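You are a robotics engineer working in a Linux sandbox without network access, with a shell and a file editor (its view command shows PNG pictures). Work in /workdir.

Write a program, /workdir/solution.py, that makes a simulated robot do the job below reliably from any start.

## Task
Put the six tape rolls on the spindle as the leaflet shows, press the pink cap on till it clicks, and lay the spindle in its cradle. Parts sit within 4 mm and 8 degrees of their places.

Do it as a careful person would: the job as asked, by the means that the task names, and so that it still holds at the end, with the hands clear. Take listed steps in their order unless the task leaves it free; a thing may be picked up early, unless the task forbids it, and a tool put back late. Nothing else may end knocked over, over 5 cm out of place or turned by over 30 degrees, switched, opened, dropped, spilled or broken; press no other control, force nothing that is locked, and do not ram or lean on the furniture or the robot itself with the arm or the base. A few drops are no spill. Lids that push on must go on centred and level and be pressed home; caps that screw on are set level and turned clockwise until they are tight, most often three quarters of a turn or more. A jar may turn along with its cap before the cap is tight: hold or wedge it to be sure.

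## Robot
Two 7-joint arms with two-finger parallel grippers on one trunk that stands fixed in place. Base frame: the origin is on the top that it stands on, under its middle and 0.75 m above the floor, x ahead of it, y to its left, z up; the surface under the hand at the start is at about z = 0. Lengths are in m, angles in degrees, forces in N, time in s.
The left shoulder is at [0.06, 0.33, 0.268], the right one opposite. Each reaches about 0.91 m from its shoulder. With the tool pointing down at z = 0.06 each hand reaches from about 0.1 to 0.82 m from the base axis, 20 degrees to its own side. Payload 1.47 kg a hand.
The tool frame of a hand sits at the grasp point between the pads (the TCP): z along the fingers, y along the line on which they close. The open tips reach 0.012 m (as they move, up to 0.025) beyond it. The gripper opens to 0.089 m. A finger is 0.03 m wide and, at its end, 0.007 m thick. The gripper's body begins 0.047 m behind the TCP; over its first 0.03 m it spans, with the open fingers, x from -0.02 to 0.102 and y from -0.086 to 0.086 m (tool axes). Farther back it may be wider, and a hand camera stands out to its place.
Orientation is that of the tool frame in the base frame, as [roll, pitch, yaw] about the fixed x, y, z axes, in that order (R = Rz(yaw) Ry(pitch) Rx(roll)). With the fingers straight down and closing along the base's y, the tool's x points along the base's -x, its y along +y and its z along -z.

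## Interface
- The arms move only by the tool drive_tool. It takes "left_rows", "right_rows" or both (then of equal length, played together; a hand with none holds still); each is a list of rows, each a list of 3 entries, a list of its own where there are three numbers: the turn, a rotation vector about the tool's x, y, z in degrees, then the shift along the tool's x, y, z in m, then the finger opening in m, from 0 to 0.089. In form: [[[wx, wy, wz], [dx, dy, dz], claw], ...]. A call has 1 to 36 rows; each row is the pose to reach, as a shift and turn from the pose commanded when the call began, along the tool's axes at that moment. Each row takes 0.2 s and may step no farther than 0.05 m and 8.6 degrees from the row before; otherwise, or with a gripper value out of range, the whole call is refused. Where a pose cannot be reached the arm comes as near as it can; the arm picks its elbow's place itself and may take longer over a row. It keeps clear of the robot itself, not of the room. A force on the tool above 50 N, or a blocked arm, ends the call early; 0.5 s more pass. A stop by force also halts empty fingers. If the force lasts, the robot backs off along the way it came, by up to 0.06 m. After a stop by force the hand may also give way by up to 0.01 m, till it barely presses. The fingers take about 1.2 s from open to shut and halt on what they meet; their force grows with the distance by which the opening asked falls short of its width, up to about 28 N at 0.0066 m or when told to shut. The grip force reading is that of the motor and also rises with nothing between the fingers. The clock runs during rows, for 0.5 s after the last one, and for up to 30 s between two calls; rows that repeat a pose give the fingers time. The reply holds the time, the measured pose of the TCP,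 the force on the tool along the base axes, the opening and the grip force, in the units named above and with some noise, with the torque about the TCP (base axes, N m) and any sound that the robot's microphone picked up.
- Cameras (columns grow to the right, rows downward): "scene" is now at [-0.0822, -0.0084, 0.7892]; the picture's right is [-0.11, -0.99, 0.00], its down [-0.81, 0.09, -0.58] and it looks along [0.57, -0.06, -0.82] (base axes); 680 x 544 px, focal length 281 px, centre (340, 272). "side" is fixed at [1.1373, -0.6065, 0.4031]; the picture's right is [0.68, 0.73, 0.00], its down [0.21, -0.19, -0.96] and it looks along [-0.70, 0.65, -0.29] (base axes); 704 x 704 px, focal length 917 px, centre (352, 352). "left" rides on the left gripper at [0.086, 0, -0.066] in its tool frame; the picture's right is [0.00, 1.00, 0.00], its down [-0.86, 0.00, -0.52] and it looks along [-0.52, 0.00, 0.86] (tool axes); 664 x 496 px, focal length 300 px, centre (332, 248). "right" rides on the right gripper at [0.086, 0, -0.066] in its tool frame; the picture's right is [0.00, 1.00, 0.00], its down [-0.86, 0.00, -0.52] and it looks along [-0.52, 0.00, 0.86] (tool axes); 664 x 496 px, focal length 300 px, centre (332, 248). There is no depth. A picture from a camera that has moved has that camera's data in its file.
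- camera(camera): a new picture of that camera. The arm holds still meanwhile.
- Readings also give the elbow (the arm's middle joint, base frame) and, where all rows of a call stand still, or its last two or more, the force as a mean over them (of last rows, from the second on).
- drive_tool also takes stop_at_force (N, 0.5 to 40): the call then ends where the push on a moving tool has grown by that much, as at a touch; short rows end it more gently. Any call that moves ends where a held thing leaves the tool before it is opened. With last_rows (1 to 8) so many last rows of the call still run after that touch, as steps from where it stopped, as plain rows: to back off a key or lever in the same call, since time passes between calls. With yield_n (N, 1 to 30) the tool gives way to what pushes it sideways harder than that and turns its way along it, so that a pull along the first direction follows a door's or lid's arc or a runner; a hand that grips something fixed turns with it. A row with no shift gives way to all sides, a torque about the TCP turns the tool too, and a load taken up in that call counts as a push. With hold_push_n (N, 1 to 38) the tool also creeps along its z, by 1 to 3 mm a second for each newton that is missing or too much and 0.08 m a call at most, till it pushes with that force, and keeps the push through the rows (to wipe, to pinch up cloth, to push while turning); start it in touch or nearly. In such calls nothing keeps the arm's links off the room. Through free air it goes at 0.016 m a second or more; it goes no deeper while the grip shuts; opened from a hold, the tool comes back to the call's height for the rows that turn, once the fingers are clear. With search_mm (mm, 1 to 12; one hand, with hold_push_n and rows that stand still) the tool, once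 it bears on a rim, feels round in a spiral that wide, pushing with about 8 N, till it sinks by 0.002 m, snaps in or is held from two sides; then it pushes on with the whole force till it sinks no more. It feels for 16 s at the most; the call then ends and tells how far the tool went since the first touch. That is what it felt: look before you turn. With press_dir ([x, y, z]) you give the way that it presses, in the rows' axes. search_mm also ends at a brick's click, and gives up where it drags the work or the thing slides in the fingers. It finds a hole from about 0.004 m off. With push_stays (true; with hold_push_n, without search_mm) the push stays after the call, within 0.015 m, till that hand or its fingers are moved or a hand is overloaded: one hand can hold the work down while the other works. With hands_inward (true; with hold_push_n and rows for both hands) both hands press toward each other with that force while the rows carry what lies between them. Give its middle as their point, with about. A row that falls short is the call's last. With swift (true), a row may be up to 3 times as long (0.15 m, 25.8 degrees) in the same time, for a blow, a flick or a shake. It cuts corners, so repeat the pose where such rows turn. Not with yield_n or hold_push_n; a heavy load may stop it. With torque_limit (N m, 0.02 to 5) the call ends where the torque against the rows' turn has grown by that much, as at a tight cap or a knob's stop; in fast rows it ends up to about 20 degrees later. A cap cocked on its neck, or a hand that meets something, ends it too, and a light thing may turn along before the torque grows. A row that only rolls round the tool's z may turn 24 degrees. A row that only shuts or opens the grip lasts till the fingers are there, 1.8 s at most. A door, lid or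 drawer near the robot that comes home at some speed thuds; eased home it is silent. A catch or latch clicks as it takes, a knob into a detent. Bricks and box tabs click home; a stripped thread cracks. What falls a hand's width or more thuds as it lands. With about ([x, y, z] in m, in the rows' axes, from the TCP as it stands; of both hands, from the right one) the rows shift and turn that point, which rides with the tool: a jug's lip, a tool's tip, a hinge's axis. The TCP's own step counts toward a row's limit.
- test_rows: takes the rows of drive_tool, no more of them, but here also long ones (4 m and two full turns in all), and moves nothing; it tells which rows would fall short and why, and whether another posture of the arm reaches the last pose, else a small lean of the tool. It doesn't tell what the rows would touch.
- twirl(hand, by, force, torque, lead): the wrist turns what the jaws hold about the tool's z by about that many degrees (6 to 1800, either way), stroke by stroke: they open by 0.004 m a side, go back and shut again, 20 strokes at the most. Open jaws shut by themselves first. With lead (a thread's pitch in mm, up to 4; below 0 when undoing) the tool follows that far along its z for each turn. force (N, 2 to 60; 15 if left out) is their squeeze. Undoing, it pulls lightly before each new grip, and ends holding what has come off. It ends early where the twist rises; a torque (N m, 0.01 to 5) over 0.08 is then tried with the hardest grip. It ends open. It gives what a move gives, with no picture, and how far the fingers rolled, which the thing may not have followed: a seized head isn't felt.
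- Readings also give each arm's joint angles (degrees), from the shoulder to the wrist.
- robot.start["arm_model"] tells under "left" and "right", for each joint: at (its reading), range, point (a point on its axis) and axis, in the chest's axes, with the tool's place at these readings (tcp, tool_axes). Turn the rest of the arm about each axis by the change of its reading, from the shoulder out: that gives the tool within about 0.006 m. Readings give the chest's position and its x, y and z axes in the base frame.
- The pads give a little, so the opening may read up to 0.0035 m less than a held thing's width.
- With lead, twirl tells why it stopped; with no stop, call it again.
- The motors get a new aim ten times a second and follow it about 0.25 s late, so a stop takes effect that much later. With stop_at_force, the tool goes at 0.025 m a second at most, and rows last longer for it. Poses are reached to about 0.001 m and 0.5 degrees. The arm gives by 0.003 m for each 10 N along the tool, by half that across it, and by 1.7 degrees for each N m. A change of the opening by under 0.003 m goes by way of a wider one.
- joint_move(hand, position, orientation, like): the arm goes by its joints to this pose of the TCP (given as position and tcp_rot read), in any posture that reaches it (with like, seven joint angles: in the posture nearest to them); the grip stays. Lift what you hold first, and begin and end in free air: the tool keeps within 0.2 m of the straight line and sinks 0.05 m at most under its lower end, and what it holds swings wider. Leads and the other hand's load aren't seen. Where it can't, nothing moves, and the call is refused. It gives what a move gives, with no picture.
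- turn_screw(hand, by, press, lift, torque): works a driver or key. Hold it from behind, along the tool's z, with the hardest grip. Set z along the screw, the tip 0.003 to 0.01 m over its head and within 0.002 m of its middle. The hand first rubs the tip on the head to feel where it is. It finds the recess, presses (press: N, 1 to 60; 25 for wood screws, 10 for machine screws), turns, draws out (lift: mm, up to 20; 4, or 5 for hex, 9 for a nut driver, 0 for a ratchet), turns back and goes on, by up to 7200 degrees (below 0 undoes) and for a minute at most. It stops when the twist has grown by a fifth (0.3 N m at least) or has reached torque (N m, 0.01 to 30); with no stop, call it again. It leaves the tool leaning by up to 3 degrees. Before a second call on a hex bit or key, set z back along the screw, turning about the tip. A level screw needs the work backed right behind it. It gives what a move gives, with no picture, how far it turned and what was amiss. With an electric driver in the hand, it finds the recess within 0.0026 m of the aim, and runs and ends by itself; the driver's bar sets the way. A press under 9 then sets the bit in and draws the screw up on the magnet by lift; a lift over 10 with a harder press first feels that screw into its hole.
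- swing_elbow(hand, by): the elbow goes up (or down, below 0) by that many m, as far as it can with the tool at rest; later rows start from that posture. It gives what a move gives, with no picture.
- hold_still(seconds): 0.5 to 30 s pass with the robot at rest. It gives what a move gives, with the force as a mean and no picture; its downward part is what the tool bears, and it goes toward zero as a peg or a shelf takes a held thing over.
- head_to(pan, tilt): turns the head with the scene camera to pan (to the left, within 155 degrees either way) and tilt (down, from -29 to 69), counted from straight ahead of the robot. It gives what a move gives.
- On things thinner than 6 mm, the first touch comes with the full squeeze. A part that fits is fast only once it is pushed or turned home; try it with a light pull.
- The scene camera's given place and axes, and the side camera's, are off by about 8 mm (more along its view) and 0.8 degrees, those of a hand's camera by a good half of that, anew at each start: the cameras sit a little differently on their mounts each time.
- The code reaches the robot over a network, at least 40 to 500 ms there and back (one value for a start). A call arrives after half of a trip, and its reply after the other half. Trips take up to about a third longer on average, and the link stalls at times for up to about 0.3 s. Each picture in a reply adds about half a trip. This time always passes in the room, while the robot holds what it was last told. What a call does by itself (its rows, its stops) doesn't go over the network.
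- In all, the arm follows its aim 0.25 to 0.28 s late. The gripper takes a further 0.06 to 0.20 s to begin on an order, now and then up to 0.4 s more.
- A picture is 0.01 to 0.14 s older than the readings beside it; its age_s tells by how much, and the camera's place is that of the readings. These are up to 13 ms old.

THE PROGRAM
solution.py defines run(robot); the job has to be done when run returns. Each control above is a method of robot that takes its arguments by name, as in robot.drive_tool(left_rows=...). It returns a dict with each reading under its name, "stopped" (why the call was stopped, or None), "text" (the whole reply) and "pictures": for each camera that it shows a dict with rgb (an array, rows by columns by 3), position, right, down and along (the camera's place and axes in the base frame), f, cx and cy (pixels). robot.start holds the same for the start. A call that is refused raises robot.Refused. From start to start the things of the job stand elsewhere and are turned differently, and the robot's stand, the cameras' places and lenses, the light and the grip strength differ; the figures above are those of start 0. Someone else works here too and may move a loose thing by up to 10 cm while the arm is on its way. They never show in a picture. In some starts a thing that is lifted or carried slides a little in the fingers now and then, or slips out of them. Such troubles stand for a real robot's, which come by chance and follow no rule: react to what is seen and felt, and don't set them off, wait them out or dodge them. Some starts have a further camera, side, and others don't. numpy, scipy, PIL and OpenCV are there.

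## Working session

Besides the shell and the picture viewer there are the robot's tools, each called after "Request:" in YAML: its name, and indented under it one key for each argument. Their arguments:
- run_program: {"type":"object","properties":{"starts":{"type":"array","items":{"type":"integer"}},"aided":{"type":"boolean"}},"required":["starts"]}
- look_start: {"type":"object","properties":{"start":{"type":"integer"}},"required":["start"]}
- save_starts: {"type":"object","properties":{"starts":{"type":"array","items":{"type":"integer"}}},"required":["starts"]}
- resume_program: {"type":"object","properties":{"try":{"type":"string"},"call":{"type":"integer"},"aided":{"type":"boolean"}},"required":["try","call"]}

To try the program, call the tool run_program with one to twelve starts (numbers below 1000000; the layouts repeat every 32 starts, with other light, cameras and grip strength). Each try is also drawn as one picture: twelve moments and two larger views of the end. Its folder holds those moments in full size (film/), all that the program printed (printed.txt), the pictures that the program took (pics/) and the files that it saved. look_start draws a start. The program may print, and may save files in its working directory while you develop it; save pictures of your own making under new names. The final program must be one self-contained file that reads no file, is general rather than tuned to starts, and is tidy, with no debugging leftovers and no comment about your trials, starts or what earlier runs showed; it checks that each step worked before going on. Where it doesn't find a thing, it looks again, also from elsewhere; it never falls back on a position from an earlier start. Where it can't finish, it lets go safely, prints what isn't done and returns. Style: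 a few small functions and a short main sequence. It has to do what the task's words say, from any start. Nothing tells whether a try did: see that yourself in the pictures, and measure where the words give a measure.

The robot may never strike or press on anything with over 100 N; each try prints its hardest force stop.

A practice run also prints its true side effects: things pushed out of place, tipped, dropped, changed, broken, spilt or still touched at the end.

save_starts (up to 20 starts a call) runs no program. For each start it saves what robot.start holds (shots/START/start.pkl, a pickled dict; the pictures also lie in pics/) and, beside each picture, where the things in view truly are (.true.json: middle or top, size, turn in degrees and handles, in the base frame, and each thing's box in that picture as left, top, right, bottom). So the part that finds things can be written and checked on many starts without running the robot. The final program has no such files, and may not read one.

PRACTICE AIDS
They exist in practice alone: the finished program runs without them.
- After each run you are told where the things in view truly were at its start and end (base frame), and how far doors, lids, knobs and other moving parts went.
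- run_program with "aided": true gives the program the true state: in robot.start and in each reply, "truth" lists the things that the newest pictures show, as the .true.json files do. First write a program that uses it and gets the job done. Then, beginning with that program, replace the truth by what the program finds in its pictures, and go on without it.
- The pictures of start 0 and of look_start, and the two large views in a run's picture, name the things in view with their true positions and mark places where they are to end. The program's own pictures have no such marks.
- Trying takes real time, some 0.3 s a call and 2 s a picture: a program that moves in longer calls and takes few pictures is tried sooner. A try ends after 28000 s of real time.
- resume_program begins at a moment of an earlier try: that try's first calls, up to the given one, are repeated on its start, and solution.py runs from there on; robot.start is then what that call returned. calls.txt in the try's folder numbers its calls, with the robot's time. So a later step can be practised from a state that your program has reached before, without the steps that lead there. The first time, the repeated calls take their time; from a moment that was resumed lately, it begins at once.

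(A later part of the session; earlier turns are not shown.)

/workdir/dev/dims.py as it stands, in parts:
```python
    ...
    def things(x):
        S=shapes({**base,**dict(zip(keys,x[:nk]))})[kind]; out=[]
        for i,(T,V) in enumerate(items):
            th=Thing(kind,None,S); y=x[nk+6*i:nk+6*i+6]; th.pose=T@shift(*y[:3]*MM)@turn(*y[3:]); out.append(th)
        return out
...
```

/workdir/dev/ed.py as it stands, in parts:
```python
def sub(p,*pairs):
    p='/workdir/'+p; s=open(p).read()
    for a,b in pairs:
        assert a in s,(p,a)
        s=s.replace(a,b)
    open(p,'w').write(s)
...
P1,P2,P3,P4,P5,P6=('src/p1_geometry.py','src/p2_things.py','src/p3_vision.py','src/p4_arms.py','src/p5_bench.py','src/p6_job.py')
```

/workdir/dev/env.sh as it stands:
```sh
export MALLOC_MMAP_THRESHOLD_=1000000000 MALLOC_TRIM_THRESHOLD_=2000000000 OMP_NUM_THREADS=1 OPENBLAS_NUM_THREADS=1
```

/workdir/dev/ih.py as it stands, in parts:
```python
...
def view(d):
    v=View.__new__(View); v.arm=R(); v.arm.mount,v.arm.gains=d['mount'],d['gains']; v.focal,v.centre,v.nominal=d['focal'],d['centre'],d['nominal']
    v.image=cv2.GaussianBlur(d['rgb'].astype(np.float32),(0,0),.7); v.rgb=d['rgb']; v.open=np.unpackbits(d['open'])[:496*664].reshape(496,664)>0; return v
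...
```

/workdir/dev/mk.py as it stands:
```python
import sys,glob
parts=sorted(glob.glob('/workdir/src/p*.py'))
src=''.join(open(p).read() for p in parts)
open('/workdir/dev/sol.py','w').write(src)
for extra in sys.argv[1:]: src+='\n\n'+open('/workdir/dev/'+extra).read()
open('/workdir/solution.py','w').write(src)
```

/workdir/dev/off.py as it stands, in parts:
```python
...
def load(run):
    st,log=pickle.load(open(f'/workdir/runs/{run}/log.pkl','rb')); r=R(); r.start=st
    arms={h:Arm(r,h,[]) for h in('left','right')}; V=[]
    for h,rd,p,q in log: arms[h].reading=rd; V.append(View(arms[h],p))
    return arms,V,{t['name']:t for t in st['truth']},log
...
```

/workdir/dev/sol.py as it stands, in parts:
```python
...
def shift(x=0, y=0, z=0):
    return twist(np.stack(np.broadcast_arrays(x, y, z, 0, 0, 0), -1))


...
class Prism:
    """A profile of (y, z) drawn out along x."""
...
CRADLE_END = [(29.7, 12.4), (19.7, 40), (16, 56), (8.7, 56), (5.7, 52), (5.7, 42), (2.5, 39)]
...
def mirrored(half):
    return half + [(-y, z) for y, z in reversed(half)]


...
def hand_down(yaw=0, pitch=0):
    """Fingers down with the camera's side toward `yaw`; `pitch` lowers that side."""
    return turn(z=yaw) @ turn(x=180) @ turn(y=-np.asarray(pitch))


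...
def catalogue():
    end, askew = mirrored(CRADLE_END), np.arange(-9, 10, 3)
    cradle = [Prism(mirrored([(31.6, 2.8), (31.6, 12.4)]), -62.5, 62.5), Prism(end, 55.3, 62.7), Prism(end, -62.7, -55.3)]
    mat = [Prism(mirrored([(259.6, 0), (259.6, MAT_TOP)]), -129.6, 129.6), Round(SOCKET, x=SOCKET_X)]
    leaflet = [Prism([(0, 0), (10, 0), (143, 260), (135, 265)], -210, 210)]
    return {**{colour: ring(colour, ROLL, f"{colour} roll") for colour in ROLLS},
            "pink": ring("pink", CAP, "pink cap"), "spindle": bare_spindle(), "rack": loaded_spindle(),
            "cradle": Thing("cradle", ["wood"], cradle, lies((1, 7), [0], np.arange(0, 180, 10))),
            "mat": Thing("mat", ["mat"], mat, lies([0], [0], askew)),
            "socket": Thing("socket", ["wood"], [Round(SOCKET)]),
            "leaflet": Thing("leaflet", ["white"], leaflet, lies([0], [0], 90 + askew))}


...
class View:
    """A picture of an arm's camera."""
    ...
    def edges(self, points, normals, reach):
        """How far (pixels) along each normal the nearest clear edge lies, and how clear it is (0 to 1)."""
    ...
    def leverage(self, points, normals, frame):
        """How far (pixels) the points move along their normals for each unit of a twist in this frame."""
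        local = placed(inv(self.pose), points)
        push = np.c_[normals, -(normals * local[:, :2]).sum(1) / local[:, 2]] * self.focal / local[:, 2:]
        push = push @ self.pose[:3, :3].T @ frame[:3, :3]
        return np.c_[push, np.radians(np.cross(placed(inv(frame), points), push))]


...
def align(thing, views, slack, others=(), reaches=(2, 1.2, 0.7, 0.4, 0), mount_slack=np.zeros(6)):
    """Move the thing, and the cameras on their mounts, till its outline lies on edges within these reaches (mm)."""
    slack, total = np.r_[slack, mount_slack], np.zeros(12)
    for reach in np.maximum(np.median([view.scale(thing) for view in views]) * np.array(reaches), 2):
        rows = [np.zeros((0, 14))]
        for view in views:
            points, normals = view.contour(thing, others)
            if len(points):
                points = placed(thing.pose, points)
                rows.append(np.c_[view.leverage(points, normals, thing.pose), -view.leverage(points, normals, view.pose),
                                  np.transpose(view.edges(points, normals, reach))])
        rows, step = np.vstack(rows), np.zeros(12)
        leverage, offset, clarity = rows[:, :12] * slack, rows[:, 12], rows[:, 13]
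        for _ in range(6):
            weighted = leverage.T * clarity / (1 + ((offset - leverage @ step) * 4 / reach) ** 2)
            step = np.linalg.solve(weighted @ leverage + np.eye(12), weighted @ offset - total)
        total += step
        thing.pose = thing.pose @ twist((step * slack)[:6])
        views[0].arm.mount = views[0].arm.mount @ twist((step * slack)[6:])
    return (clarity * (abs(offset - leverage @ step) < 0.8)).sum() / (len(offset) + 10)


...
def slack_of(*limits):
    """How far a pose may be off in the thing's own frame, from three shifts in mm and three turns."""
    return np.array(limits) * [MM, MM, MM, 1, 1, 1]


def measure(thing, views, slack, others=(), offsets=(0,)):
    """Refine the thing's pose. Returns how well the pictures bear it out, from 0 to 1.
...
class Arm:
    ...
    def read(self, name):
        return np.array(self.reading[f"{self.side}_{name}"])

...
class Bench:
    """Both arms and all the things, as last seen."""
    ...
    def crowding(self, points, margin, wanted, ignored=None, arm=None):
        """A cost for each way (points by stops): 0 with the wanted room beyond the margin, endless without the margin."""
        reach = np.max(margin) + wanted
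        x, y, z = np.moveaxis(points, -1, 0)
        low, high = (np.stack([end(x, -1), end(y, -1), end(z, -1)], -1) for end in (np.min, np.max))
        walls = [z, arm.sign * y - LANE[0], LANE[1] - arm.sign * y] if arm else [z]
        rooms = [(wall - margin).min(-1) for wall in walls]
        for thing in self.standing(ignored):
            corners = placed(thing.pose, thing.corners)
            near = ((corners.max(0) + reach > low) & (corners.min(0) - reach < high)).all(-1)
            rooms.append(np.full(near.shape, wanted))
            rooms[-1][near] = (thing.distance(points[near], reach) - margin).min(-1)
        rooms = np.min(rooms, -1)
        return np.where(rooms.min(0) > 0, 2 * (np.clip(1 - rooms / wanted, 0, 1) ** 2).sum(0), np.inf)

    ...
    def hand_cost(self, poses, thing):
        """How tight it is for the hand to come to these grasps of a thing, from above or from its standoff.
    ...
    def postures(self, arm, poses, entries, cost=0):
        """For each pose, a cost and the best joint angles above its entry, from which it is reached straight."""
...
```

View /workdir/runs/018_start38/film.png

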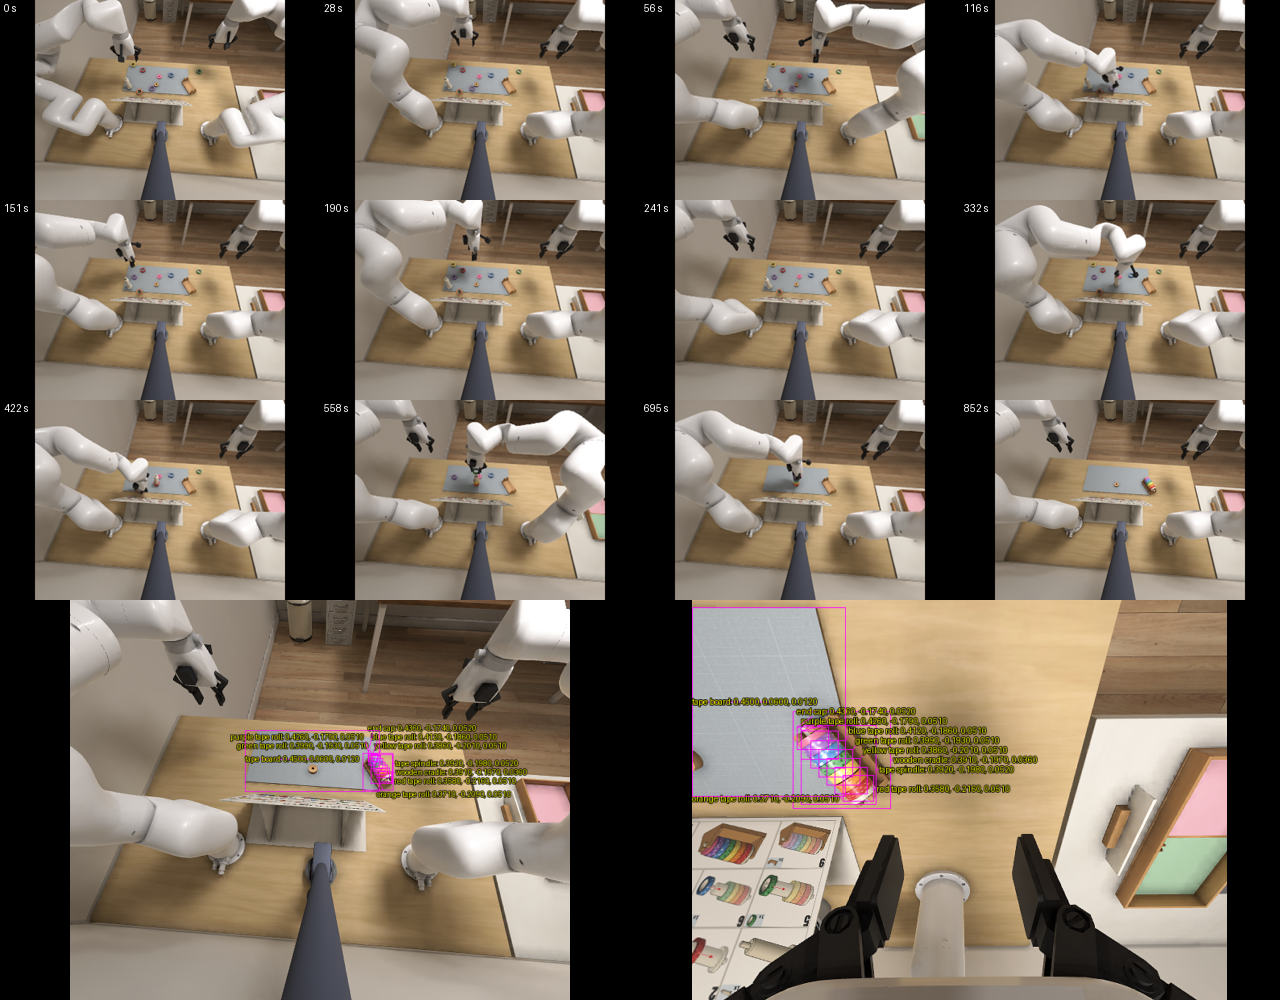

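```bash
cd /workdir/runs; for d in 018_* 014_* 013_*; do echo -n "$d "; for a in l r; do echo -n "$a $(grep -E "^  #[0-9]+ [0-9.]+ $a " $d/dev.log | grep -oE ' y[0-9]+' | sort | tail -1)  "; done; echo; done; grep -E ' y6[0-9][0-9] ' 018_start38/dev.log | cut -c1-200 | head; grep -B3 -A2 -E ' y6[0-9][0-9] ' 018_start47/dev.log | cut -c1-200 | head -40
```

```text
018_start32 l  y591  r  y523  
018_start38 l  y643  r  y606  
018_start44 l  y548  r  y610  
018_start47 l  y500  r  y637  
014_start10 l  y587  r  y550  
014_start11 l  y511  r  y522  
014_start12 l  y525  r  y528  
014_start13 l  y510  r  y525  
014_start14 l  y499  r  y626  
014_start15 l  y524  r  y620  
014_start16 l  y592  r  y606  
014_start17 l  y501  r  y582  
014_start18 l  y520  r  y589  
014_start19 l  y552  r  y506  
014_start21 l  y534  r  y547  
014_start9 l  y504  r  y522  
013_start1 l  y531  r  y523  
013_start2 l  y564  r  y538  
013_start20 l  y505  r  y513  
013_start3 l  y521  r  y499  
013_start4 l  y499  r  y575  
013_start5 l  y569  r  y500  
013_start6 l  y541  r  y524  
013_start7 l  y523  r  y519  
  #1 1.2 l drive  [403.8 226.5 268.3] w88.8 F [-0.8  0.4  0.3] q [ 105  -66  -56  128  -50   98 -116]  y643   
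  #2 2.4 r drive  [ 550.  -330.4  268. ] w88.9 F [ 0.2 -1.  -0.5] q [ 104  -40  -83  105  -40   83 -151]  y606   
  #3 4.8 l joint  [400.4 310.8 345.8] w88.8 F [ 0.   0.3 -0.8] q [ 60 -42 -37 126 -28  87 -58] dq0 y608   
  #1 1.1 l drive  [380.3  93.2 361. ] w88.5 F [-0.2  0.7 -0.4] q [  38  -15   -1  111    0   84 -143]  y466   
  #2 2.1 r drive  [ 359.1 -292.1  352.1] w88.9 F [ 0.9 -1.  -0.2] q [  73  -51  -38  125  -29   98 -138]  y637   
  #3 4.4 l joint  [437.5 229.7 332.5] w88.5 F [ 0.2  0.4 -0.3] q [ 23 -17  -7 117  -2  80 -72] dq3 y482   
  #4 6.5 l joint  [439.8 370.4 299.2] w88.5 F [-0.5  0.3 -0.4] q [ 13 -20 -16 124  -6  75  -1] dq1 y490   
```

```bash
cd /workdir/dev; awk 'length>120{print FILENAME": "FNR": "length}' ../src/p*.py; python3 -m pyflakes sol.py 2>&1 | head -3; python3 - <<'E'
import ast,re,collections
s=open('sol.py').read(); t=ast.parse(s)
names=[]
for n in ast.walk(t):
    if isinstance(n,(ast.FunctionDef,ast.ClassDef)): names.append(n.name)
for n in t.body:
    if isinstance(n,ast.Assign):
        for x in n.targets:
            names+= [y.id for y in ast.walk(x) if isinstance(y,ast.Name)]
for n in sorted(set(names)):
    c=len(re.findall(r'\b'+n+r'\b',s))
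    if c<2: print('unused',n)
L=sorted(((n.end_lineno-n.lineno+1,n.name) for n in ast.walk(t) if isinstance(n,ast.FunctionDef)),reverse=True)
print(len(L),L[:12])
E
cat ed.py; cat inject.py
```

```text
../src/p2_things.py: 82: 122
../src/p3_vision.py: 171: 121
../src/p5_bench.py: 58: 122
python3.13: No module named pyflakes
unused __getitem__
unused run
113 [(25, 'search'), (20, 'slide_on'), (20, 'align'), (19, 'take'), (19, 'postures'), (19, 'measure'), (18, 'survey'), (18, 'run'), (16, 'nudge'), (15, 'travel'), (15, 'press_cap'), (15, 'plan_grasp')]
def sub(p,*pairs):
    p='/workdir/'+p; s=open(p).read()
    for a,b in pairs:
        assert a in s,(p,a)
        s=s.replace(a,b)
    open(p,'w').write(s)
def between(p,a,b):
    s=open('/workdir/'+p).read(); i=s.index(a); return s[i:s.index(b,i)] if b else s[i:]
P1,P2,P3,P4,P5,P6=('src/p1_geometry.py','src/p2_things.py','src/p3_vision.py','src/p4_arms.py','src/p5_bench.py','src/p6_job.py')
ATTEMPTS=12
_swing=Arm.swing_to; _TODO={'spindle','orange roll','blue roll','pink cap','loaded spindle'}
def _sw(s,joints):
    if s.load and s.load.name in _TODO:
        _TODO.discard(s.load.name); g=np.random.default_rng(int(abs(s.read('joint angles')).sum()*10)); q=s.read('joint angles'); f=g.uniform(0,1)
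        _swing(s,q+(joints-q)*f); _L('INJECT drop',s.load.name,s.pose[:3,3]*1e3)
        for c in(s.load.width+.006,0): r=s.robot.drive_tool(**{s.side+'_rows':[[[0,0,0],[0,0,0],c]]*2}); s.sounds+=re.findall('snap|pop',str(r.get('heard')))
    return _swing(s,joints)
Arm.swing_to=_sw
```

View /workdir/start0/pics/000_right.png

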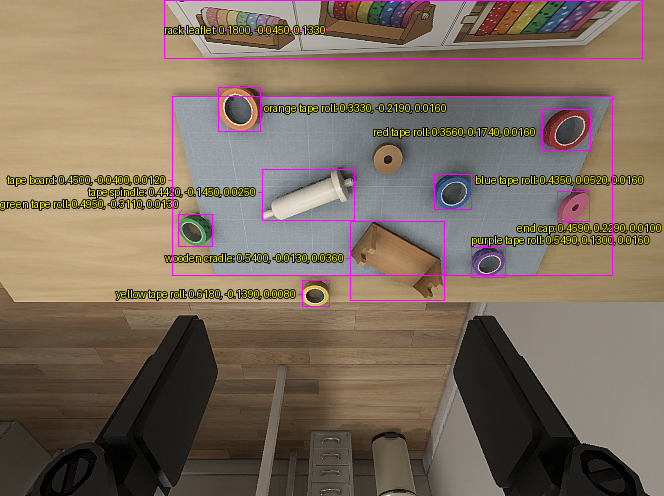

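View /workdir/start0/pics/000_side.png

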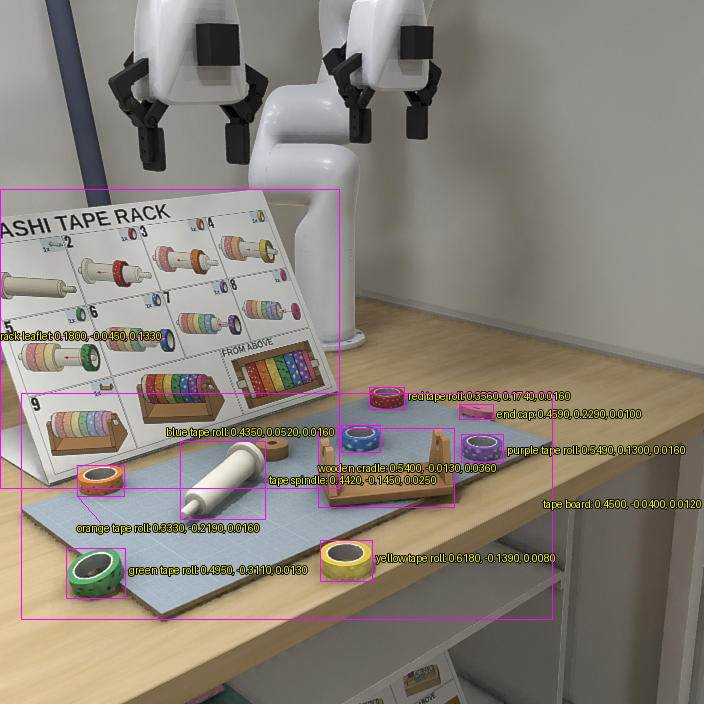

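```bash
cd /workdir/dev; . ./env.sh; python3 - <<'E'
from ed import *
sub(P2,('''    end, askew = mirrored(CRADLE_END), np.arange(-9, 10, 3)
    cradle = [Prism(mirrored([(31.6, 2.8), (31.6, 12.4)]), -62.5, 62.5), Prism(end, 55.3, 62.7), Prism(end, -62.7, -55.3)]
''','''    floor, end, askew = mirrored([(31.6, 2.8), (31.6, 12.4)]), mirrored(CRADLE_END), np.arange(-9, 10, 3)
    cradle = [Prism(floor, -62.5, 62.5), Prism(end, 55.3, 62.7), Prism(end, -62.7, -55.3)]
'''))
sub(P3,('''                rows.append(np.c_[view.leverage(points, normals, thing.pose), -view.leverage(points, normals, view.pose),
                                  np.transpose(view.edges(points, normals, reach))])
''','''                of_thing, of_camera = (view.leverage(points, normals, frame) for frame in (thing.pose, view.pose))
                rows.append(np.c_[of_thing, -of_camera, np.transpose(view.edges(points, normals, reach))])
'''))
sub(P5,('''"""A cost for each way (points by stops): 0 with the wanted room beyond the margin, endless without the margin."""''',
'''"""A cost for each way (stops by points): 0 with the wanted room beyond the margin, endless inside it."""'''))
E
python3 mk.py hooks.py; awk 'length>120{print FILENAME": "FNR": "length}' ../src/p*.py
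python3 - <<'E'
import sys; sys.path.insert(0,'/workdir/dev')
import pickle,numpy as np
from sol import *
start,calls=pickle.load(open('/workdir/runs/018_start32/calls.pkl','rb'))
class R: 
    Refused=KeyError
R.start=start
b=Bench(R)
for k,p in dict(mat=shift(.45,0,0),socket=shift(.39,0,0),red=shift(.45,.1,.015)).items(): b.things[k].pose=p
print(b.hand_cost(np.array([np.eye(4)]*3),b['red']))
print(b.hand_cost(np.array([shift(.45,.1,-.05)@hand_down()]*3),b['red']))
print(b.postures(b.arms[0],np.array([np.eye(4)]*3),np.array([np.eye(4)]*3),np.inf)[0])
v=View(b.arms[0],start['pictures']['left']); b.arms[0].gains=np.float32([1,1,1])
b['red'].pose=shift(-3,5,0); print(measure(b['red'],[v],slack_of(2,2,2,2,2,0),[b['mat']]))
E
```

```text
[inf inf inf]
[inf inf inf]
[inf inf inf]
0.0
```

Request:
run_program:
  starts: [33,35,36,37,40,42,43,45,46,48,49,51]
  aided: true

```text
start 33: the program ran to its end; ended at 627 s after 319 calls; force stops 0; side effects: none; picture: runs/019_start33/film.png
truly, at the start (base frame, m): wooden cradle middle [0.556, -0.018, 0.036], turned -142.0 degrees; tape spindle middle [0.27, -0.174, 0.054], turned -65.0 degrees; red tape roll middle [0.415, 0.283, 0.013], turned -146.0 degrees; orange tape roll middle [0.369, -0.07, 0.016], turned 100.0 degrees; yellow tape roll middle [0.403, 0.115, 0.016], turned 151.0 degrees; green tape roll middle [0.524, -0.236, 0.016], turned 15.0 degrees; blue tape roll middle [0.492, -0.168, 0.016], turned -14.0 degrees; purple tape roll middle [0.492, 0.24, 0.016], turned -40.0 degrees; end cap middle [0.587, 0.138, 0.01], turned 179.0 degrees; tape board middle [0.45, 0.01, 0.012], turned 90.0 degrees; rack leaflet middle [0.173, 0.031, 0.133], turned 91.0 degrees
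truly, at the end (base frame, m): wooden cradle middle [0.556, -0.018, 0.036], turned -142.0 degrees; tape spindle middle [0.556, -0.018, 0.052], turned -52.0 degrees; red tape roll middle [0.526, -0.042, 0.051], turned 128.0 degrees; orange tape roll middle [0.538, -0.033, 0.051], turned -52.0 degrees; yellow tape roll middle [0.551, -0.023, 0.051], turned 128.0 degrees; green tape roll middle [0.563, -0.013, 0.051], turned -52.0 degrees; blue tape roll middle [0.574, -0.004, 0.051], turned -52.0 degrees; purple tape roll middle [0.586, 0.005, 0.051], turned 128.0 degrees; end cap middle [0.595, 0.013, 0.052], turned 130.0 degrees

start 35: the program ran to its end; ended at 1187 s after 526 calls; force stops 0; side effects: none; picture: runs/019_start35/film.png
truly, at the start (base frame, m): wooden cradle middle [0.397, 0.331, 0.033], turned 114.0 degrees; tape spindle middle [0.537, 0.051, 0.075], turned -177.0 degrees; red tape roll middle [0.616, 0.007, 0.008], turned 164.0 degrees; orange tape roll middle [0.349, -0.141, 0.016], turned 151.0 degrees; yellow tape roll middle [0.358, 0.158, 0.016], turned -128.0 degrees; green tape roll middle [0.59, -0.12, 0.013], turned 19.0 degrees; blue tape roll middle [0.569, 0.173, 0.016], turned 47.0 degrees; purple tape roll middle [0.579, 0.31, 0.014], turned -164.0 degrees; end cap middle [0.367, -0.063, 0.012], turned -105.0 degrees; rack leaflet middle [0.196, -0.065, 0.133], turned 92.0 degrees; tape board middle [0.45, 0.06, 0.012], turned 90.0 degrees
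truly, at the end (base frame, m): wooden cradle middle [0.397, 0.332, 0.033], turned 114.0 degrees; tape spindle middle [0.396, 0.334, 0.049], turned -155.0 degrees; red tape roll middle [0.38, 0.369, 0.045], turned -154.0 degrees; orange tape roll middle [0.386, 0.355, 0.046], turned -157.0 degrees; yellow tape roll middle [0.392, 0.341, 0.047], turned -151.0 degrees; green tape roll middle [0.399, 0.327, 0.048], turned 40.0 degrees; blue tape roll middle [0.405, 0.313, 0.05], turned 28.0 degrees; purple tape roll middle [0.411, 0.299, 0.051], turned -152.0 degrees; end cap middle [0.416, 0.288, 0.053], turned 24.0 degrees; tape board middle [0.45, 0.06, 0.012], turned 90.0 degrees; rack leaflet middle [0.196, -0.065, 0.133], turned 92.0 degrees
Setback: the pink cap is not where it should be.
Setback: the pink cap is not in the fingers.
Setback: the cradle is not where it should be.
Setback: the cradle is not where it should be.
Setback: the cradle is not where it should be.

start 36: the program ran to its end; ended at 729 s after 318 calls; force stops 0; side effects: none; picture: runs/019_start36/film.png
truly, at the start (base frame, m): wooden cradle middle [0.468, -0.036, 0.036], turned 69.0 degrees; tape spindle middle [0.43, -0.316, 0.067], turned -24.0 degrees; red tape roll middle [0.602, 0.03, 0.012], turned 13.0 degrees; orange tape roll middle [0.389, 0.097, 0.016], turned -128.0 degrees; yellow tape roll middle [0.345, 0.171, 0.016], turned 20.0 degrees; green tape roll middle [0.571, -0.26, 0.016], turned 19.0 degrees; blue tape roll middle [0.463, -0.24, 0.016], turned -22.0 degrees; purple tape roll middle [0.584, -0.096, 0.015], turned 40.0 degrees; end cap middle [0.309, -0.099, 0.009], turned 83.0 degrees; rack leaflet middle [0.175, -0.04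, 0.133], turned 90.0 degrees; tape board middle [0.45, -0.04, 0.012], turned 90.0 degrees
truly, at the end (base frame, m): wooden cradle middle [0.468, -0.036, 0.036], turned 69.0 degrees; tape spindle middle [0.468, -0.037, 0.052], turned -21.0 degrees; red tape roll middle [0.482, -0.001, 0.051], turned -21.0 degrees; orange tape roll middle [0.476, -0.016, 0.051], turned 159.0 degrees; yellow tape roll middle [0.471, -0.03, 0.051], turned -21.0 degrees; green tape roll middle [0.466, -0.045, 0.051], turned 159.0 degrees; blue tape roll middle [0.46, -0.059, 0.051], turned -21.0 degrees; purple tape roll middle [0.454, -0.073, 0.051], turned -21.0 degrees; end cap middle [0.45, -0.083, 0.052], turned -21.0 degrees; tape board middle [0.45, -0.04, 0.012], turned 90.0 degrees

start 37: the program ran to its end; ended at 609 s after 316 calls; force stops 0; side effects: none; picture: runs/019_start37/film.png
truly, at the start (base frame, m): wooden cradle middle [0.588, 0.042, 0.034], turned 108.0 degrees; tape spindle middle [0.34, 0.025, 0.075], turned -115.0 degrees; red tape roll middle [0.57, 0.2, 0.016], turned 127.0 degrees; orange tape roll middle [0.438, -0.007, 0.016], turned 17.0 degrees; yellow tape roll middle [0.458, 0.302, 0.016], turned 143.0 degrees; green tape roll middle [0.536, -0.195, 0.016], turned 158.0 degrees; blue tape roll middle [0.366, -0.172, 0.016], turned 147.0 degrees; purple tape roll middle [0.591, 0.298, 0.013], turned 101.0 degrees; end cap middle [0.356, 0.122, 0.012], turned 27.0 degrees; tape board middle [0.45, 0.06, 0.012], turned 90.0 degrees; rack leaflet middle [0.182, 0.037, 0.133], turned 94.0 degrees
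truly, at the end (base frame, m): wooden cradle middle [0.588, 0.042, 0.034], turned 108.0 degrees; tape spindle middle [0.591, 0.042, 0.05], turned 18.0 degrees; red tape roll middle [0.58, 0.079, 0.05], turned -163.0 degrees; orange tape roll middle [0.584, 0.065, 0.05], turned -155.0 degrees; yellow tape roll middle [0.589, 0.049, 0.049], turned -163.0 degrees; green tape roll middle [0.594, 0.034, 0.049], turned 21.0 degrees; blue tape roll middle [0.599, 0.02, 0.048], turned 19.0 degrees; purple tape roll middle [0.603, 0.006, 0.047], turned -162.0 degrees; end cap middle [0.607, -0.005, 0.048], turned -156.0 degrees; tape board middle [0.45, 0.06, 0.012], turned 90.0 degrees

start 40: the program ran to its end; ended at 683 s after 339 calls; force stops 0; side effects: none; picture: runs/019_start40/film.png
truly, at the start (base frame, m): wooden cradle middle [0.548, 0.122, 0.036], turned -82.0 degrees; tape spindle middle [0.562, 0.329, 0.067], turned -108.0 degrees; red tape roll middle [0.447, 0.325, 0.014], turned -100.0 degrees; orange tape roll middle [0.397, -0.168, 0.016], turned -136.0 degrees; yellow tape roll middle [0.431, 0.054, 0.016], turned 148.0 degrees; green tape roll middle [0.601, -0.244, 0.008], turned -145.0 degrees; blue tape roll middle [0.558, -0.074, 0.016], turned 159.0 degrees; purple tape roll middle [0.424, 0.163, 0.016], turned -97.0 degrees; end cap middle [0.581, -0.003, 0.012], turned -94.0 degrees; rack leaflet middle [0.176, -0.019, 0.133], turned 92.0 degrees; tape board middle [0.45, 0.06, 0.012], turned 90.0 degrees
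truly, at the end (base frame, m): wooden cradle middle [0.548, 0.122, 0.036], turned -82.0 degrees; tape spindle middle [0.548, 0.122, 0.052], turned 8.0 degrees; red tape roll middle [0.543, 0.16, 0.051], turned 8.0 degrees; orange tape roll middle [0.545, 0.144, 0.051], turned 8.0 degrees; yellow tape roll middle [0.547, 0.129, 0.051], turned 8.0 degrees; green tape roll middle [0.549, 0.114, 0.051], turned 8.0 degrees; blue tape roll middle [0.551, 0.099, 0.051], turned 8.0 degrees; purple tape roll middle [0.554, 0.084, 0.051], turned 8.0 degrees; end cap middle [0.555, 0.073, 0.052], turned -172.0 degrees; tape board middle [0.45, 0.06, 0.012], turned 90.0 degrees

start 42: the program ran to its end; ended at 783 s after 323 calls; force stops 0; side effects: none; picture: runs/019_start42/film.png
truly, at the start (base frame, m): wooden cradle middle [0.361, -0.046, 0.036], turned 57.0 degrees; tape spindle middle [0.591, 0.075, 0.067], turned 73.0 degrees; red tape roll middle [0.595, 0.247, 0.012], turned -163.0 degrees; orange tape roll middle [0.337, -0.162, 0.016], turned -142.0 degrees; yellow tape roll middle [0.35, 0.244, 0.016], turned -60.0 degrees; green tape roll middle [0.529, -0.013, 0.016], turned -1.0 degrees; blue tape roll middle [0.606, -0.014, 0.008], turned -109.0 degrees; purple tape roll middle [0.469, 0.216, 0.016], turned 146.0 degrees; end cap middle [0.316, 0.128, 0.011], turned 25.0 degrees; rack leaflet middle [0.175, 0.06, 0.133], turned 90.0 degrees; tape board middle [0.45, 0.06, 0.012], turned 90.0 degrees
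truly, at the end (base frame, m): wooden cradle middle [0.361, -0.046, 0.036], turned 57.0 degrees; tape spindle middle [0.361, -0.047, 0.052], turned -33.0 degrees; red tape roll middle [0.382, -0.015, 0.051], turned 147.0 degrees; orange tape roll middle [0.374, -0.027, 0.051], turned -33.0 degrees; yellow tape roll middle [0.364, -0.041, 0.051], turned -33.0 degrees; green tape roll middle [0.356, -0.054, 0.051], turned -33.0 degrees; blue tape roll middle [0.348, -0.066, 0.051], turned -33.0 degrees; purple tape roll middle [0.34, -0.079, 0.051], turned 147.0 degrees; end cap middle [0.334, -0.089, 0.052], turned -33.0 degrees; tape board middle [0.45, 0.06, 0.012], turned 90.0 degrees
truly, parts that move: pink mailer left front ear turns from 90 (shut) to 0 (open) degrees: -0 at the start, -0 to -0 on the way, -0 at the end

start 43: the program ran to its end; ended at 600 s after 313 calls; force stops 0; side effects: none; picture: runs/019_start43/film.png
truly, at the start (base frame, m): wooden cradle middle [0.562, 0.191, 0.035], turned -179.0 degrees; tape spindle middle [0.346, 0.062, 0.075], turned 48.0 degrees; red tape roll middle [0.543, 0.296, 0.016], turned -49.0 degrees; orange tape roll middle [0.499, -0.007, 0.016], turned 19.0 degrees; yellow tape roll middle [0.458, 0.063, 0.016], turned 93.0 degrees; green tape roll middle [0.608, -0.17, 0.008], turned 143.0 degrees; blue tape roll middle [0.47, -0.184, 0.016], turned -165.0 degrees; purple tape roll middle [0.606, 0.028, 0.008], turned -126.0 degrees; end cap middle [0.611, -0.092, 0.004], turned -131.0 degrees; tape board middle [0.45, 0.06, 0.012], turned 90.0 degrees; rack leaflet middle [0.187, 0.03, 0.133], turned 89.0 degrees
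truly, at the end (base frame, m): wooden cradle middle [0.563, 0.191, 0.035], turned -179.0 degrees; tape spindle middle [0.563, 0.191, 0.05], turned -86.0 degrees; red tape roll middle [0.601, 0.192, 0.048], turned -96.0 degrees; orange tape roll middle [0.586, 0.192, 0.049], turned -87.0 degrees; yellow tape roll middle [0.57, 0.191, 0.049], turned 88.0 degrees; green tape roll middle [0.555, 0.191, 0.05], turned 91.0 degrees; blue tape roll middle [0.539, 0.191, 0.05], turned 102.0 degrees; purple tape roll middle [0.524, 0.191, 0.051], turned 91.0 degrees; end cap middle [0.513, 0.191, 0.052], turned 99.0 degrees; tape board middle [0.45, 0.06, 0.012], turned 90.0 degrees

start 45: the program ran to its end; ended at 661 s after 323 calls; force stops 0; side effects: none; picture: runs/019_start45/film.png
truly, at the start (base frame, m): wooden cradle middle [0.566, -0.071, 0.036], turned -55.0 degrees; tape spindle middle [0.4, -0.002, 0.075], turned -161.0 degrees; red tape roll middle [0.405, 0.219, 0.016], turned 179.0 degrees; orange tape roll middle [0.343, -0.142, 0.016], turned 46.0 degrees; yellow tape roll middle [0.405, 0.15, 0.016], turned 175.0 degrees; green tape roll middle [0.459, -0.242, 0.016], turned 36.0 degrees; blue tape roll middle [0.565, 0.044, 0.016], turned -43.0 degrees; purple tape roll middle [0.459, -0.157, 0.016], turned -90.0 degrees; end cap middle [0.314, 0.066, 0.01], turned 3.0 degrees; tape board middle [0.45, -0.04, 0.012], turned 90.0 degrees; rack leaflet middle [0.175, -0.04, 0.133], turned 90.0 degrees
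truly, at the end (base frame, m): wooden cradle middle [0.566, -0.071, 0.036], turned -55.0 degrees; tape spindle middle [0.565, -0.07, 0.052], turned 35.0 degrees; red tape roll middle [0.587, -0.102, 0.051], turned 35.0 degrees; orange tape roll middle [0.579, -0.089, 0.051], turned -145.0 degrees; yellow tape roll middle [0.569, -0.076, 0.051], turned 35.0 degrees; green tape roll middle [0.56, -0.063, 0.051], turned -145.0 degrees; blue tape roll middle [0.552, -0.051, 0.051], turned -145.0 degrees; purple tape roll middle [0.543, -0.039, 0.051], turned -145.0 degrees; end cap middle [0.537, -0.029, 0.052], turned -145.0 degrees; tape board middle [0.45, -0.04, 0.012], turned 90.0 degrees

start 46: the program ran to its end; ended at 602 s after 313 calls; force stops 0; side effects: none; picture: runs/019_start46/film.png
truly, at the start (base frame, m): wooden cradle middle [0.486, -0.131, 0.036], turned -86.0 degrees; tape spindle middle [0.556, -0.376, 0.067], turned -154.0 degrees; red tape roll middle [0.627, 0.066, 0.008], turned -66.0 degrees; orange tape roll middle [0.464, 0.0, 0.016], turned 121.0 degrees; yellow tape roll middle [0.593, -0.162, 0.013], turned 145.0 degrees; green tape roll middle [0.397, -0.243, 0.016], turned 88.0 degrees; blue tape roll middle [0.48, -0.415, 0.008], turned -4.0 degrees; purple tape roll middle [0.611, -0.017, 0.008], turned -163.0 degrees; end cap middle [0.37, -0.319, 0.012], turned 21.0 degrees; tape board middle [0.45, -0.09, 0.012], turned 90.0 degrees; rack leaflet middle [0.179, -0.009, 0.133], turned 88.0 degrees
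truly, at the end (base frame, m): wooden cradle middle [0.486, -0.131, 0.036], turned -86.0 degrees; tape spindle middle [0.486, -0.131, 0.052], turned -176.0 degrees; red tape roll middle [0.483, -0.093, 0.051], turned -176.0 degrees; orange tape roll middle [0.485, -0.109, 0.051], turned -176.0 degrees; yellow tape roll middle [0.485, -0.124, 0.051], turned -176.0 degrees; green tape roll middle [0.486, -0.139, 0.051], turned 4.0 degrees; blue tape roll middle [0.487, -0.155, 0.051], turned 4.0 degrees; purple tape roll middle [0.488, -0.17, 0.051], turned -176.0 degrees; end cap middle [0.489, -0.181, 0.052], turned 4.0 degrees; tape board middle [0.45, -0.09, 0.012], turned 90.0 degrees

start 48: the program ran to its end; ended at 691 s after 374 calls; force stops 0; side effects: none; picture: runs/019_start48/film.png
truly, at the start (base frame, m): wooden cradle middle [0.596, 0.05, 0.033], turned 97.0 degrees; tape spindle middle [0.605, -0.094, 0.067], turned 68.0 degrees; red tape roll middle [0.351, 0.295, 0.016], turned -179.0 degrees; orange tape roll middle [0.314, -0.016, 0.014], turned 124.0 degrees; yellow tape roll middle [0.586, 0.328, 0.012], turned 88.0 degrees; green tape roll middle [0.594, -0.168, 0.012], turned -58.0 degrees; blue tape roll middle [0.397, -0.184, 0.016], turned -9.0 degrees; purple tape roll middle [0.411, -0.014, 0.016], turned 138.0 degrees; end cap middle [0.534, -0.095, 0.012], turned -163.0 degrees; tape board middle [0.45, 0.06, 0.012], turned 90.0 degrees; rack leaflet middle [0.175, 0.06, 0.133], turned 90.0 degrees
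truly, at the end (base frame, m): wooden cradle middle [0.596, 0.05, 0.033], turned 97.0 degrees; tape spindle middle [0.6, 0.05, 0.048], turned -173.0 degrees; red tape roll middle [0.595, 0.088, 0.047], turned 7.0 degrees; orange tape roll middle [0.597, 0.074, 0.047], turned 7.0 degrees; yellow tape roll middle [0.599, 0.058, 0.047], turned -173.0 degrees; green tape roll middle [0.601, 0.042, 0.047], turned 6.0 degrees; blue tape roll middle [0.602, 0.027, 0.047], turned -173.0 degrees; purple tape roll middle [0.604, 0.012, 0.047], turned -173.0 degrees; end cap middle [0.605, 0.0, 0.048], turned 7.0 degrees; tape board middle [0.45, 0.06, 0.012], turned 90.0 degrees
Setback: the pink cap is not where it should be.

start 49: the program ran to its end; ended at 746 s after 316 calls; force stops 0; side effects: none; picture: runs/019_start49/film.png
truly, at the start (base frame, m): wooden cradle middle [0.485, -0.056, 0.036], turned 72.0 degrees; tape spindle middle [0.443, -0.32, 0.067], turned -164.0 degrees; red tape roll middle [0.526, 0.306, 0.008], turned 97.0 degrees; orange tape roll middle [0.352, -0.216, 0.016], turned -40.0 degrees; yellow tape roll middle [0.587, -0.005, 0.014], turned -121.0 degrees; green tape roll middle [0.574, -0.306, 0.013], turned 2.0 degrees; blue tape roll middle [0.347, -0.128, 0.016], turned 51.0 degrees; purple tape roll middle [0.314, -0.042, 0.014], turned -78.0 degrees; end cap middle [0.488, -0.245, 0.012], turned 75.0 degrees; tape board middle [0.45, -0.04, 0.012], turned 90.0 degrees; rack leaflet middle [0.171, -0.057, 0.133], turned 91.0 degrees
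truly, at the end (base frame, m): wooden cradle middle [0.485, -0.056, 0.036], turned 72.0 degrees; tape spindle middle [0.485, -0.056, 0.052], turned -18.0 degrees; red tape roll middle [0.496, -0.019, 0.051], turned -18.0 degrees; orange tape roll middle [0.491, -0.035, 0.051], turned -19.0 degrees; yellow tape roll middle [0.487, -0.049, 0.051], turned -18.0 degrees; green tape roll middle [0.482, -0.064, 0.051], turned -18.0 degrees; blue tape roll middle [0.477, -0.078, 0.051], turned -18.0 degrees; purple tape roll middle [0.473, -0.092, 0.051], turned 162.0 degrees; end cap middle [0.469, -0.103, 0.052], turned 162.0 degrees; tape board middle [0.45, -0.04, 0.012], turned 90.0 degrees

start 51: the program ran to its end; ended at 698 s after 316 calls; force stops 0; side effects: none; picture: runs/019_start51/film.png
truly, at the start (base frame, m): wooden cradle middle [0.368, 0.176, 0.036], turned -165.0 degrees; tape spindle middle [0.314, -0.158, 0.067], turned 47.0 degrees; red tape roll middle [0.532, 0.224, 0.014], turned -108.0 degrees; orange tape roll middle [0.515, -0.045, 0.016], turned -38.0 degrees; yellow tape roll middle [0.491, -0.149, 0.016], turned 54.0 degrees; green tape roll middle [0.562, -0.278, 0.016], turned -145.0 degrees; blue tape roll middle [0.406, -0.278, 0.016], turned -160.0 degrees; purple tape roll middle [0.596, 0.013, 0.012], turned 13.0 degrees; end cap middle [0.608, 0.128, 0.004], turned -33.0 degrees; tape board middle [0.45, -0.04, 0.012], turned 90.0 degrees; rack leaflet middle [0.175, -0.04, 0.133], turned 90.0 degrees
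truly, at the end (base frame, m): wooden cradle middle [0.368, 0.176, 0.036], turned -165.0 degrees; tape spindle middle [0.368, 0.176, 0.052], turned -74.0 degrees; red tape roll middle [0.331, 0.165, 0.051], turned -74.0 degrees; orange tape roll middle [0.347, 0.17, 0.051], turned 106.0 degrees; yellow tape roll middle [0.362, 0.174, 0.051], turned -74.0 degrees; green tape roll middle [0.376, 0.178, 0.051], turned 106.0 degrees; blue tape roll middle [0.391, 0.182, 0.051], turned 106.0 degrees; purple tape roll middle [0.405, 0.186, 0.051], turned 106.0 degrees; end cap middle [0.417, 0.189, 0.052], turned 106.0 degrees; tape board middle [0.45, -0.04, 0.012], turned 90.0 degrees
```

```bash
cd /workdir/dev && . ./env.sh && python3 st.py 019; awk '/== lay_down/{f=1} f' ../runs/019_start35/dev.log | grep -vE 'joint|drive  ' | cut -c1-190 | head -70
```

```text
019_start33 END cpu 185 leaflet 24 y 571 
019_start35 END cpu 294 leaflet 57 y 609 
      [press_cap] TROUBLE the pink cap is not where it should be
      [press_cap] TROUBLE the pink cap is not in the fingers
      [lay_down] TROUBLE the cradle is not where it should be
      [lay_down] TROUBLE the cradle is not where it should be
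      [lay_down] TROUBLE the cradle is not where it should be
019_start36 END cpu 173 leaflet 25 y 525 
019_start37 END cpu 169 leaflet 23 y 527 
019_start40 END cpu 208 leaflet 30 y 605 
019_start42 END cpu 172 leaflet 28 y 639 {'stand_spindle': 2}
019_start43 END cpu 171 leaflet 42 y 506 
019_start45 END cpu 197 leaflet 25 y 561 
019_start46 END cpu 191 leaflet 27 y 631 
019_start48 END cpu 197 leaflet 27 y 598 
      [press_cap] TROUBLE the pink cap is not where it should be
019_start49 END cpu 175 leaflet 26 y 608 
019_start51 END cpu 183 leaflet 28 y 574 
cradle1 35 median 0.63 lowest [0.05, 0.05, 0.06, 0.46, 0.48, 0.49, 0.52, 0.58]
cradleN 18 median 0.78 lowest [0.7, 0.74, 0.75, 0.76, 0.76, 0.77, 0.78, 0.78]
leafletN 18 median 0.51 lowest [0.44, 0.44, 0.48, 0.49, 0.5, 0.5, 0.5, 0.5]
loaded spindle1 102 median 0.67 lowest [0.49, 0.5, 0.52, 0.52, 0.52, 0.54, 0.54, 0.54]
pink cap1 81 median 0.84 lowest [0.0, 0.01, 0.62, 0.69, 0.69, 0.69, 0.7, 0.71]
pink capN 23 median 0.9 lowest [0.0, 0.0, 0.01, 0.02, 0.03, 0.03, 0.04, 0.05]
roll1 507 median 0.83 lowest [0.59, 0.61, 0.61, 0.63, 0.64, 0.66, 0.66, 0.66]
rollN 72 median 0.9 lowest [0.64, 0.64, 0.67, 0.71, 0.72, 0.77, 0.77, 0.78]
socket1 12 median 0.82 lowest [0.75, 0.76, 0.8, 0.8, 0.8, 0.8, 0.82, 0.82]
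spindle1 335 median 0.72 lowest [0.38, 0.41, 0.44, 0.45, 0.45, 0.47, 0.49, 0.52]
spindleN 15 median 0.74 lowest [0.66, 0.68, 0.72, 0.72, 0.73, 0.73, 0.73, 0.74]
== lay_down cpu 212
    M1 loaded spindle sup 0.81 col 0.92 moved [-1.1  1.4 -1.1] [ 0.2 -0.  -0. ] err [ 0.9  2.  -0. ] tilt 0.3/0
    M1 loaded spindle sup 0.76 col 0.94 moved [ 1.1 -1.  -0.2] [ 0.4  0.5 -0. ] err [ 0.2  0.7 -0.2] tilt 0.7/0
  #400 890.0 l drive {'stop_at_force': 5} [408.6  89.7  97.6] w60.9 F [-0.6  0.   0.2] q [ 24  23 -16 124  59  81  29]  y410 L98  
    M1 loaded spindle sup 0.66 col 0.97 moved [ 0.3  0.  -0.2] [-0.4 -0.3  0. ] err [ 0.3  0.5 -0.4] tilt 0.2/0
  #403 895.6 l drive {'stop_at_force': 5} [395.2  67.2  82.7] w60.9 F [ 0.9 -0.4 -0.1] q [ 26  24 -14 125  62  78  28]  y402 L99  
  #405 899.9 l drive {'stop_at_force': 15} [396.2  67.  103.1] w45.7 F [-0.1  0.2 -0.6] q [ 26  21 -15 126  61  79  30]  y408 L102  
    M1 loaded spindle sup 0.61 col 0.88 moved [-1.8 -0.  15.7] [-0.   1.1  0. ] err [  6.8 -15.6   0.8] tilt 84.1/84
    M1 cradle sup 0.05 col 0.11 moved [ 0.5 -0.5  0. ] [ 0.   0.1 -0.2] err [-0.5  1.4 -0.2] tilt 5.4/5
TROUBLE the cradle is not where it should be
    M6 leaflet sup 0.51 col 0.69 moved [29.7 11.3  0. ] [0.  0.  2.5]
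    M6 cradle sup 0.74 col 0.98 moved [-0.2  0.4  0.3] [0.3 0.  0.2] err [-0.9  0.5  0.2] tilt 5.5/5
== lay_down cpu 229
    M1 loaded spindle sup 0.57 col 0.90 moved [ 0.1 -0.   0.1] [0.1 0.2 0. ] err [  6.9 -15.8  -0. ] tilt 84.7/85
    M1 cradle sup 0.05 col 0.14 moved [ 0.2 -0.7  0. ] [ 0.1  0.  -0.4] err [-0.3  1.   0.1] tilt 5.5/5
TROUBLE the cradle is not where it should be
    M6 leaflet sup 0.52 col 0.65 moved [ 9.  11.9  0. ] [ 0.   0.  -0.2]
    M6 cradle sup 0.79 col 0.99 moved [-0.  -0.3  0.5] [-0.3  0.1 -0.3] err [-0.8  0.6  0.7] tilt 5.5/5
== lay_down cpu 247
    M1 loaded spindle sup 0.59 col 0.90 moved [-0.  -0.1 -0.2] [0.  0.1 0. ] err [  7.3 -15.5   0.6] tilt 85.1/86
    M1 cradle sup 0.06 col 0.15 moved [-0.  -0.2  0. ] [ 0.   0.  -0.1] err [-0.6  0.7  0.7] tilt 5.5/5
TROUBLE the cradle is not where it should be
    M6 leaflet sup 0.51 col 0.66 moved [28.9 11.1  0. ] [0.  0.  2.2]
    M6 cradle sup 0.77 col 0.98 moved [ 0.6  0.4 -0.4] [ 0.1 -0.4  0.1] err [-1.2  0.8  0.2] tilt 5.1/5
  #491 1089.8 l drive {'stop_at_force': 3} [ 508.7 -138.1   40. ] w45.7 F [-0.5  0.3  0.9] q [ 33  39  11 102  42  24 -86]  y318 L86  
== lay_down cpu 260
    M1 loaded spindle sup 0.54 col 0.88 moved [-0.1 -1.2  0.2] [0.1 0.2 0. ] err [-1.3 17.   0.5] tilt 89.5/90
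    M1 loaded spindle sup 0.52 col 0.92 moved [ 0.3 -0.3 -0.2] [-0.2 -0.6 -0. ] err [-1.6 16.8  0.8] tilt 90.1/90
  #501 1118.8 l drive {'stop_at_force': 5} [ 504.5 -121.4   70.7] w60.2 F [ 0.6  0.  -0.4] q [ 62  38 -22  96  28  42 -64]  y348 L120  
    M1 loaded spindle sup 0.54 col 0.93 moved [-0.3 -0.   0.6] [ 0.  -0.6  0. ] err [-1.7 17.4  0.6] tilt 90.7/90
  #504 1126.9 l drive {'stop_at_force': 5} [ 507.  -125.9   41.4] w60.2 F [0.3 0.5 0.4] q [ 61  42 -19  95  29  39 -65]  y346 L109  
  #506 1131.2 l drive {'stop_at_force': 15} [ 506.3 -126.1   61.6] w45.1 F [ 0.5 -0.5 -1.3] q [ 61  39 -20  95  28  41 -64]  y346 L116  
    M1 loaded spindle sup 0.60 col 0.91 moved [ -1.7   0.4 -17. ] [ 0.7  3.3 -0. ] err [-0.4  0.6  0.4] tilt 82.3/82
  #512 1150.1 l drive {'stop_at_force': 6} [403.6 319.7 103.3] w44.3 F [ 1.  -0.2 -0.6] q [  5  -8   0 147  -8  47 124]  y464 L82  
    M1 loaded spindle sup 0.60 col 0.89 moved [-0.8 -0.   0.4] [-0.3  0.4  0. ] err [-0.2  0.6  0.7] tilt 84.7/85
  #515 1159.5 l drive {'stop_at_force': 6} [403.6 319.5  98.1] w44.3 F [ 0.3 -1.1 -0.2] q [  5  -7   0 148  -9  46 125]  y463 L82  
  #516 1162.4 l drive {'stop_at_force': 6} [403.8 318.2  88.4] w44.3 F [-0.1 -0.4 -0.4] q [  5  -6   0 148  -9  44 126]  y462 L82  
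  #517 1166.4 l drive {'stop_at_force': 5} [404.  316.7  62.4] w44.3 F [ 0.9 -0.9 -0.2] q [  5  -1   1 149 -10  39 127]  y460 L82  
    M1 loaded spindle sup 0.68 col 0.92 moved [0.5 0.3 0.1] [-0.2 -0.2  0. ] err [-0.3 -0.4 -0.3] tilt 85.2/85
    M1 cradle sup 0.60 col 0.65 moved [-0.5 -0.5 -0.1] [-0.1  0.1 -0.2] err [-0.6  0.6  0.1] tilt 5.2/5
    M1 loaded spindle sup 0.60 col 0.93 moved [0.2 0.7 2.5] [-0.1  1.4 -0. ] err [-1.3  1.  -0.4] tilt 96.2/85
END cpu 294
```

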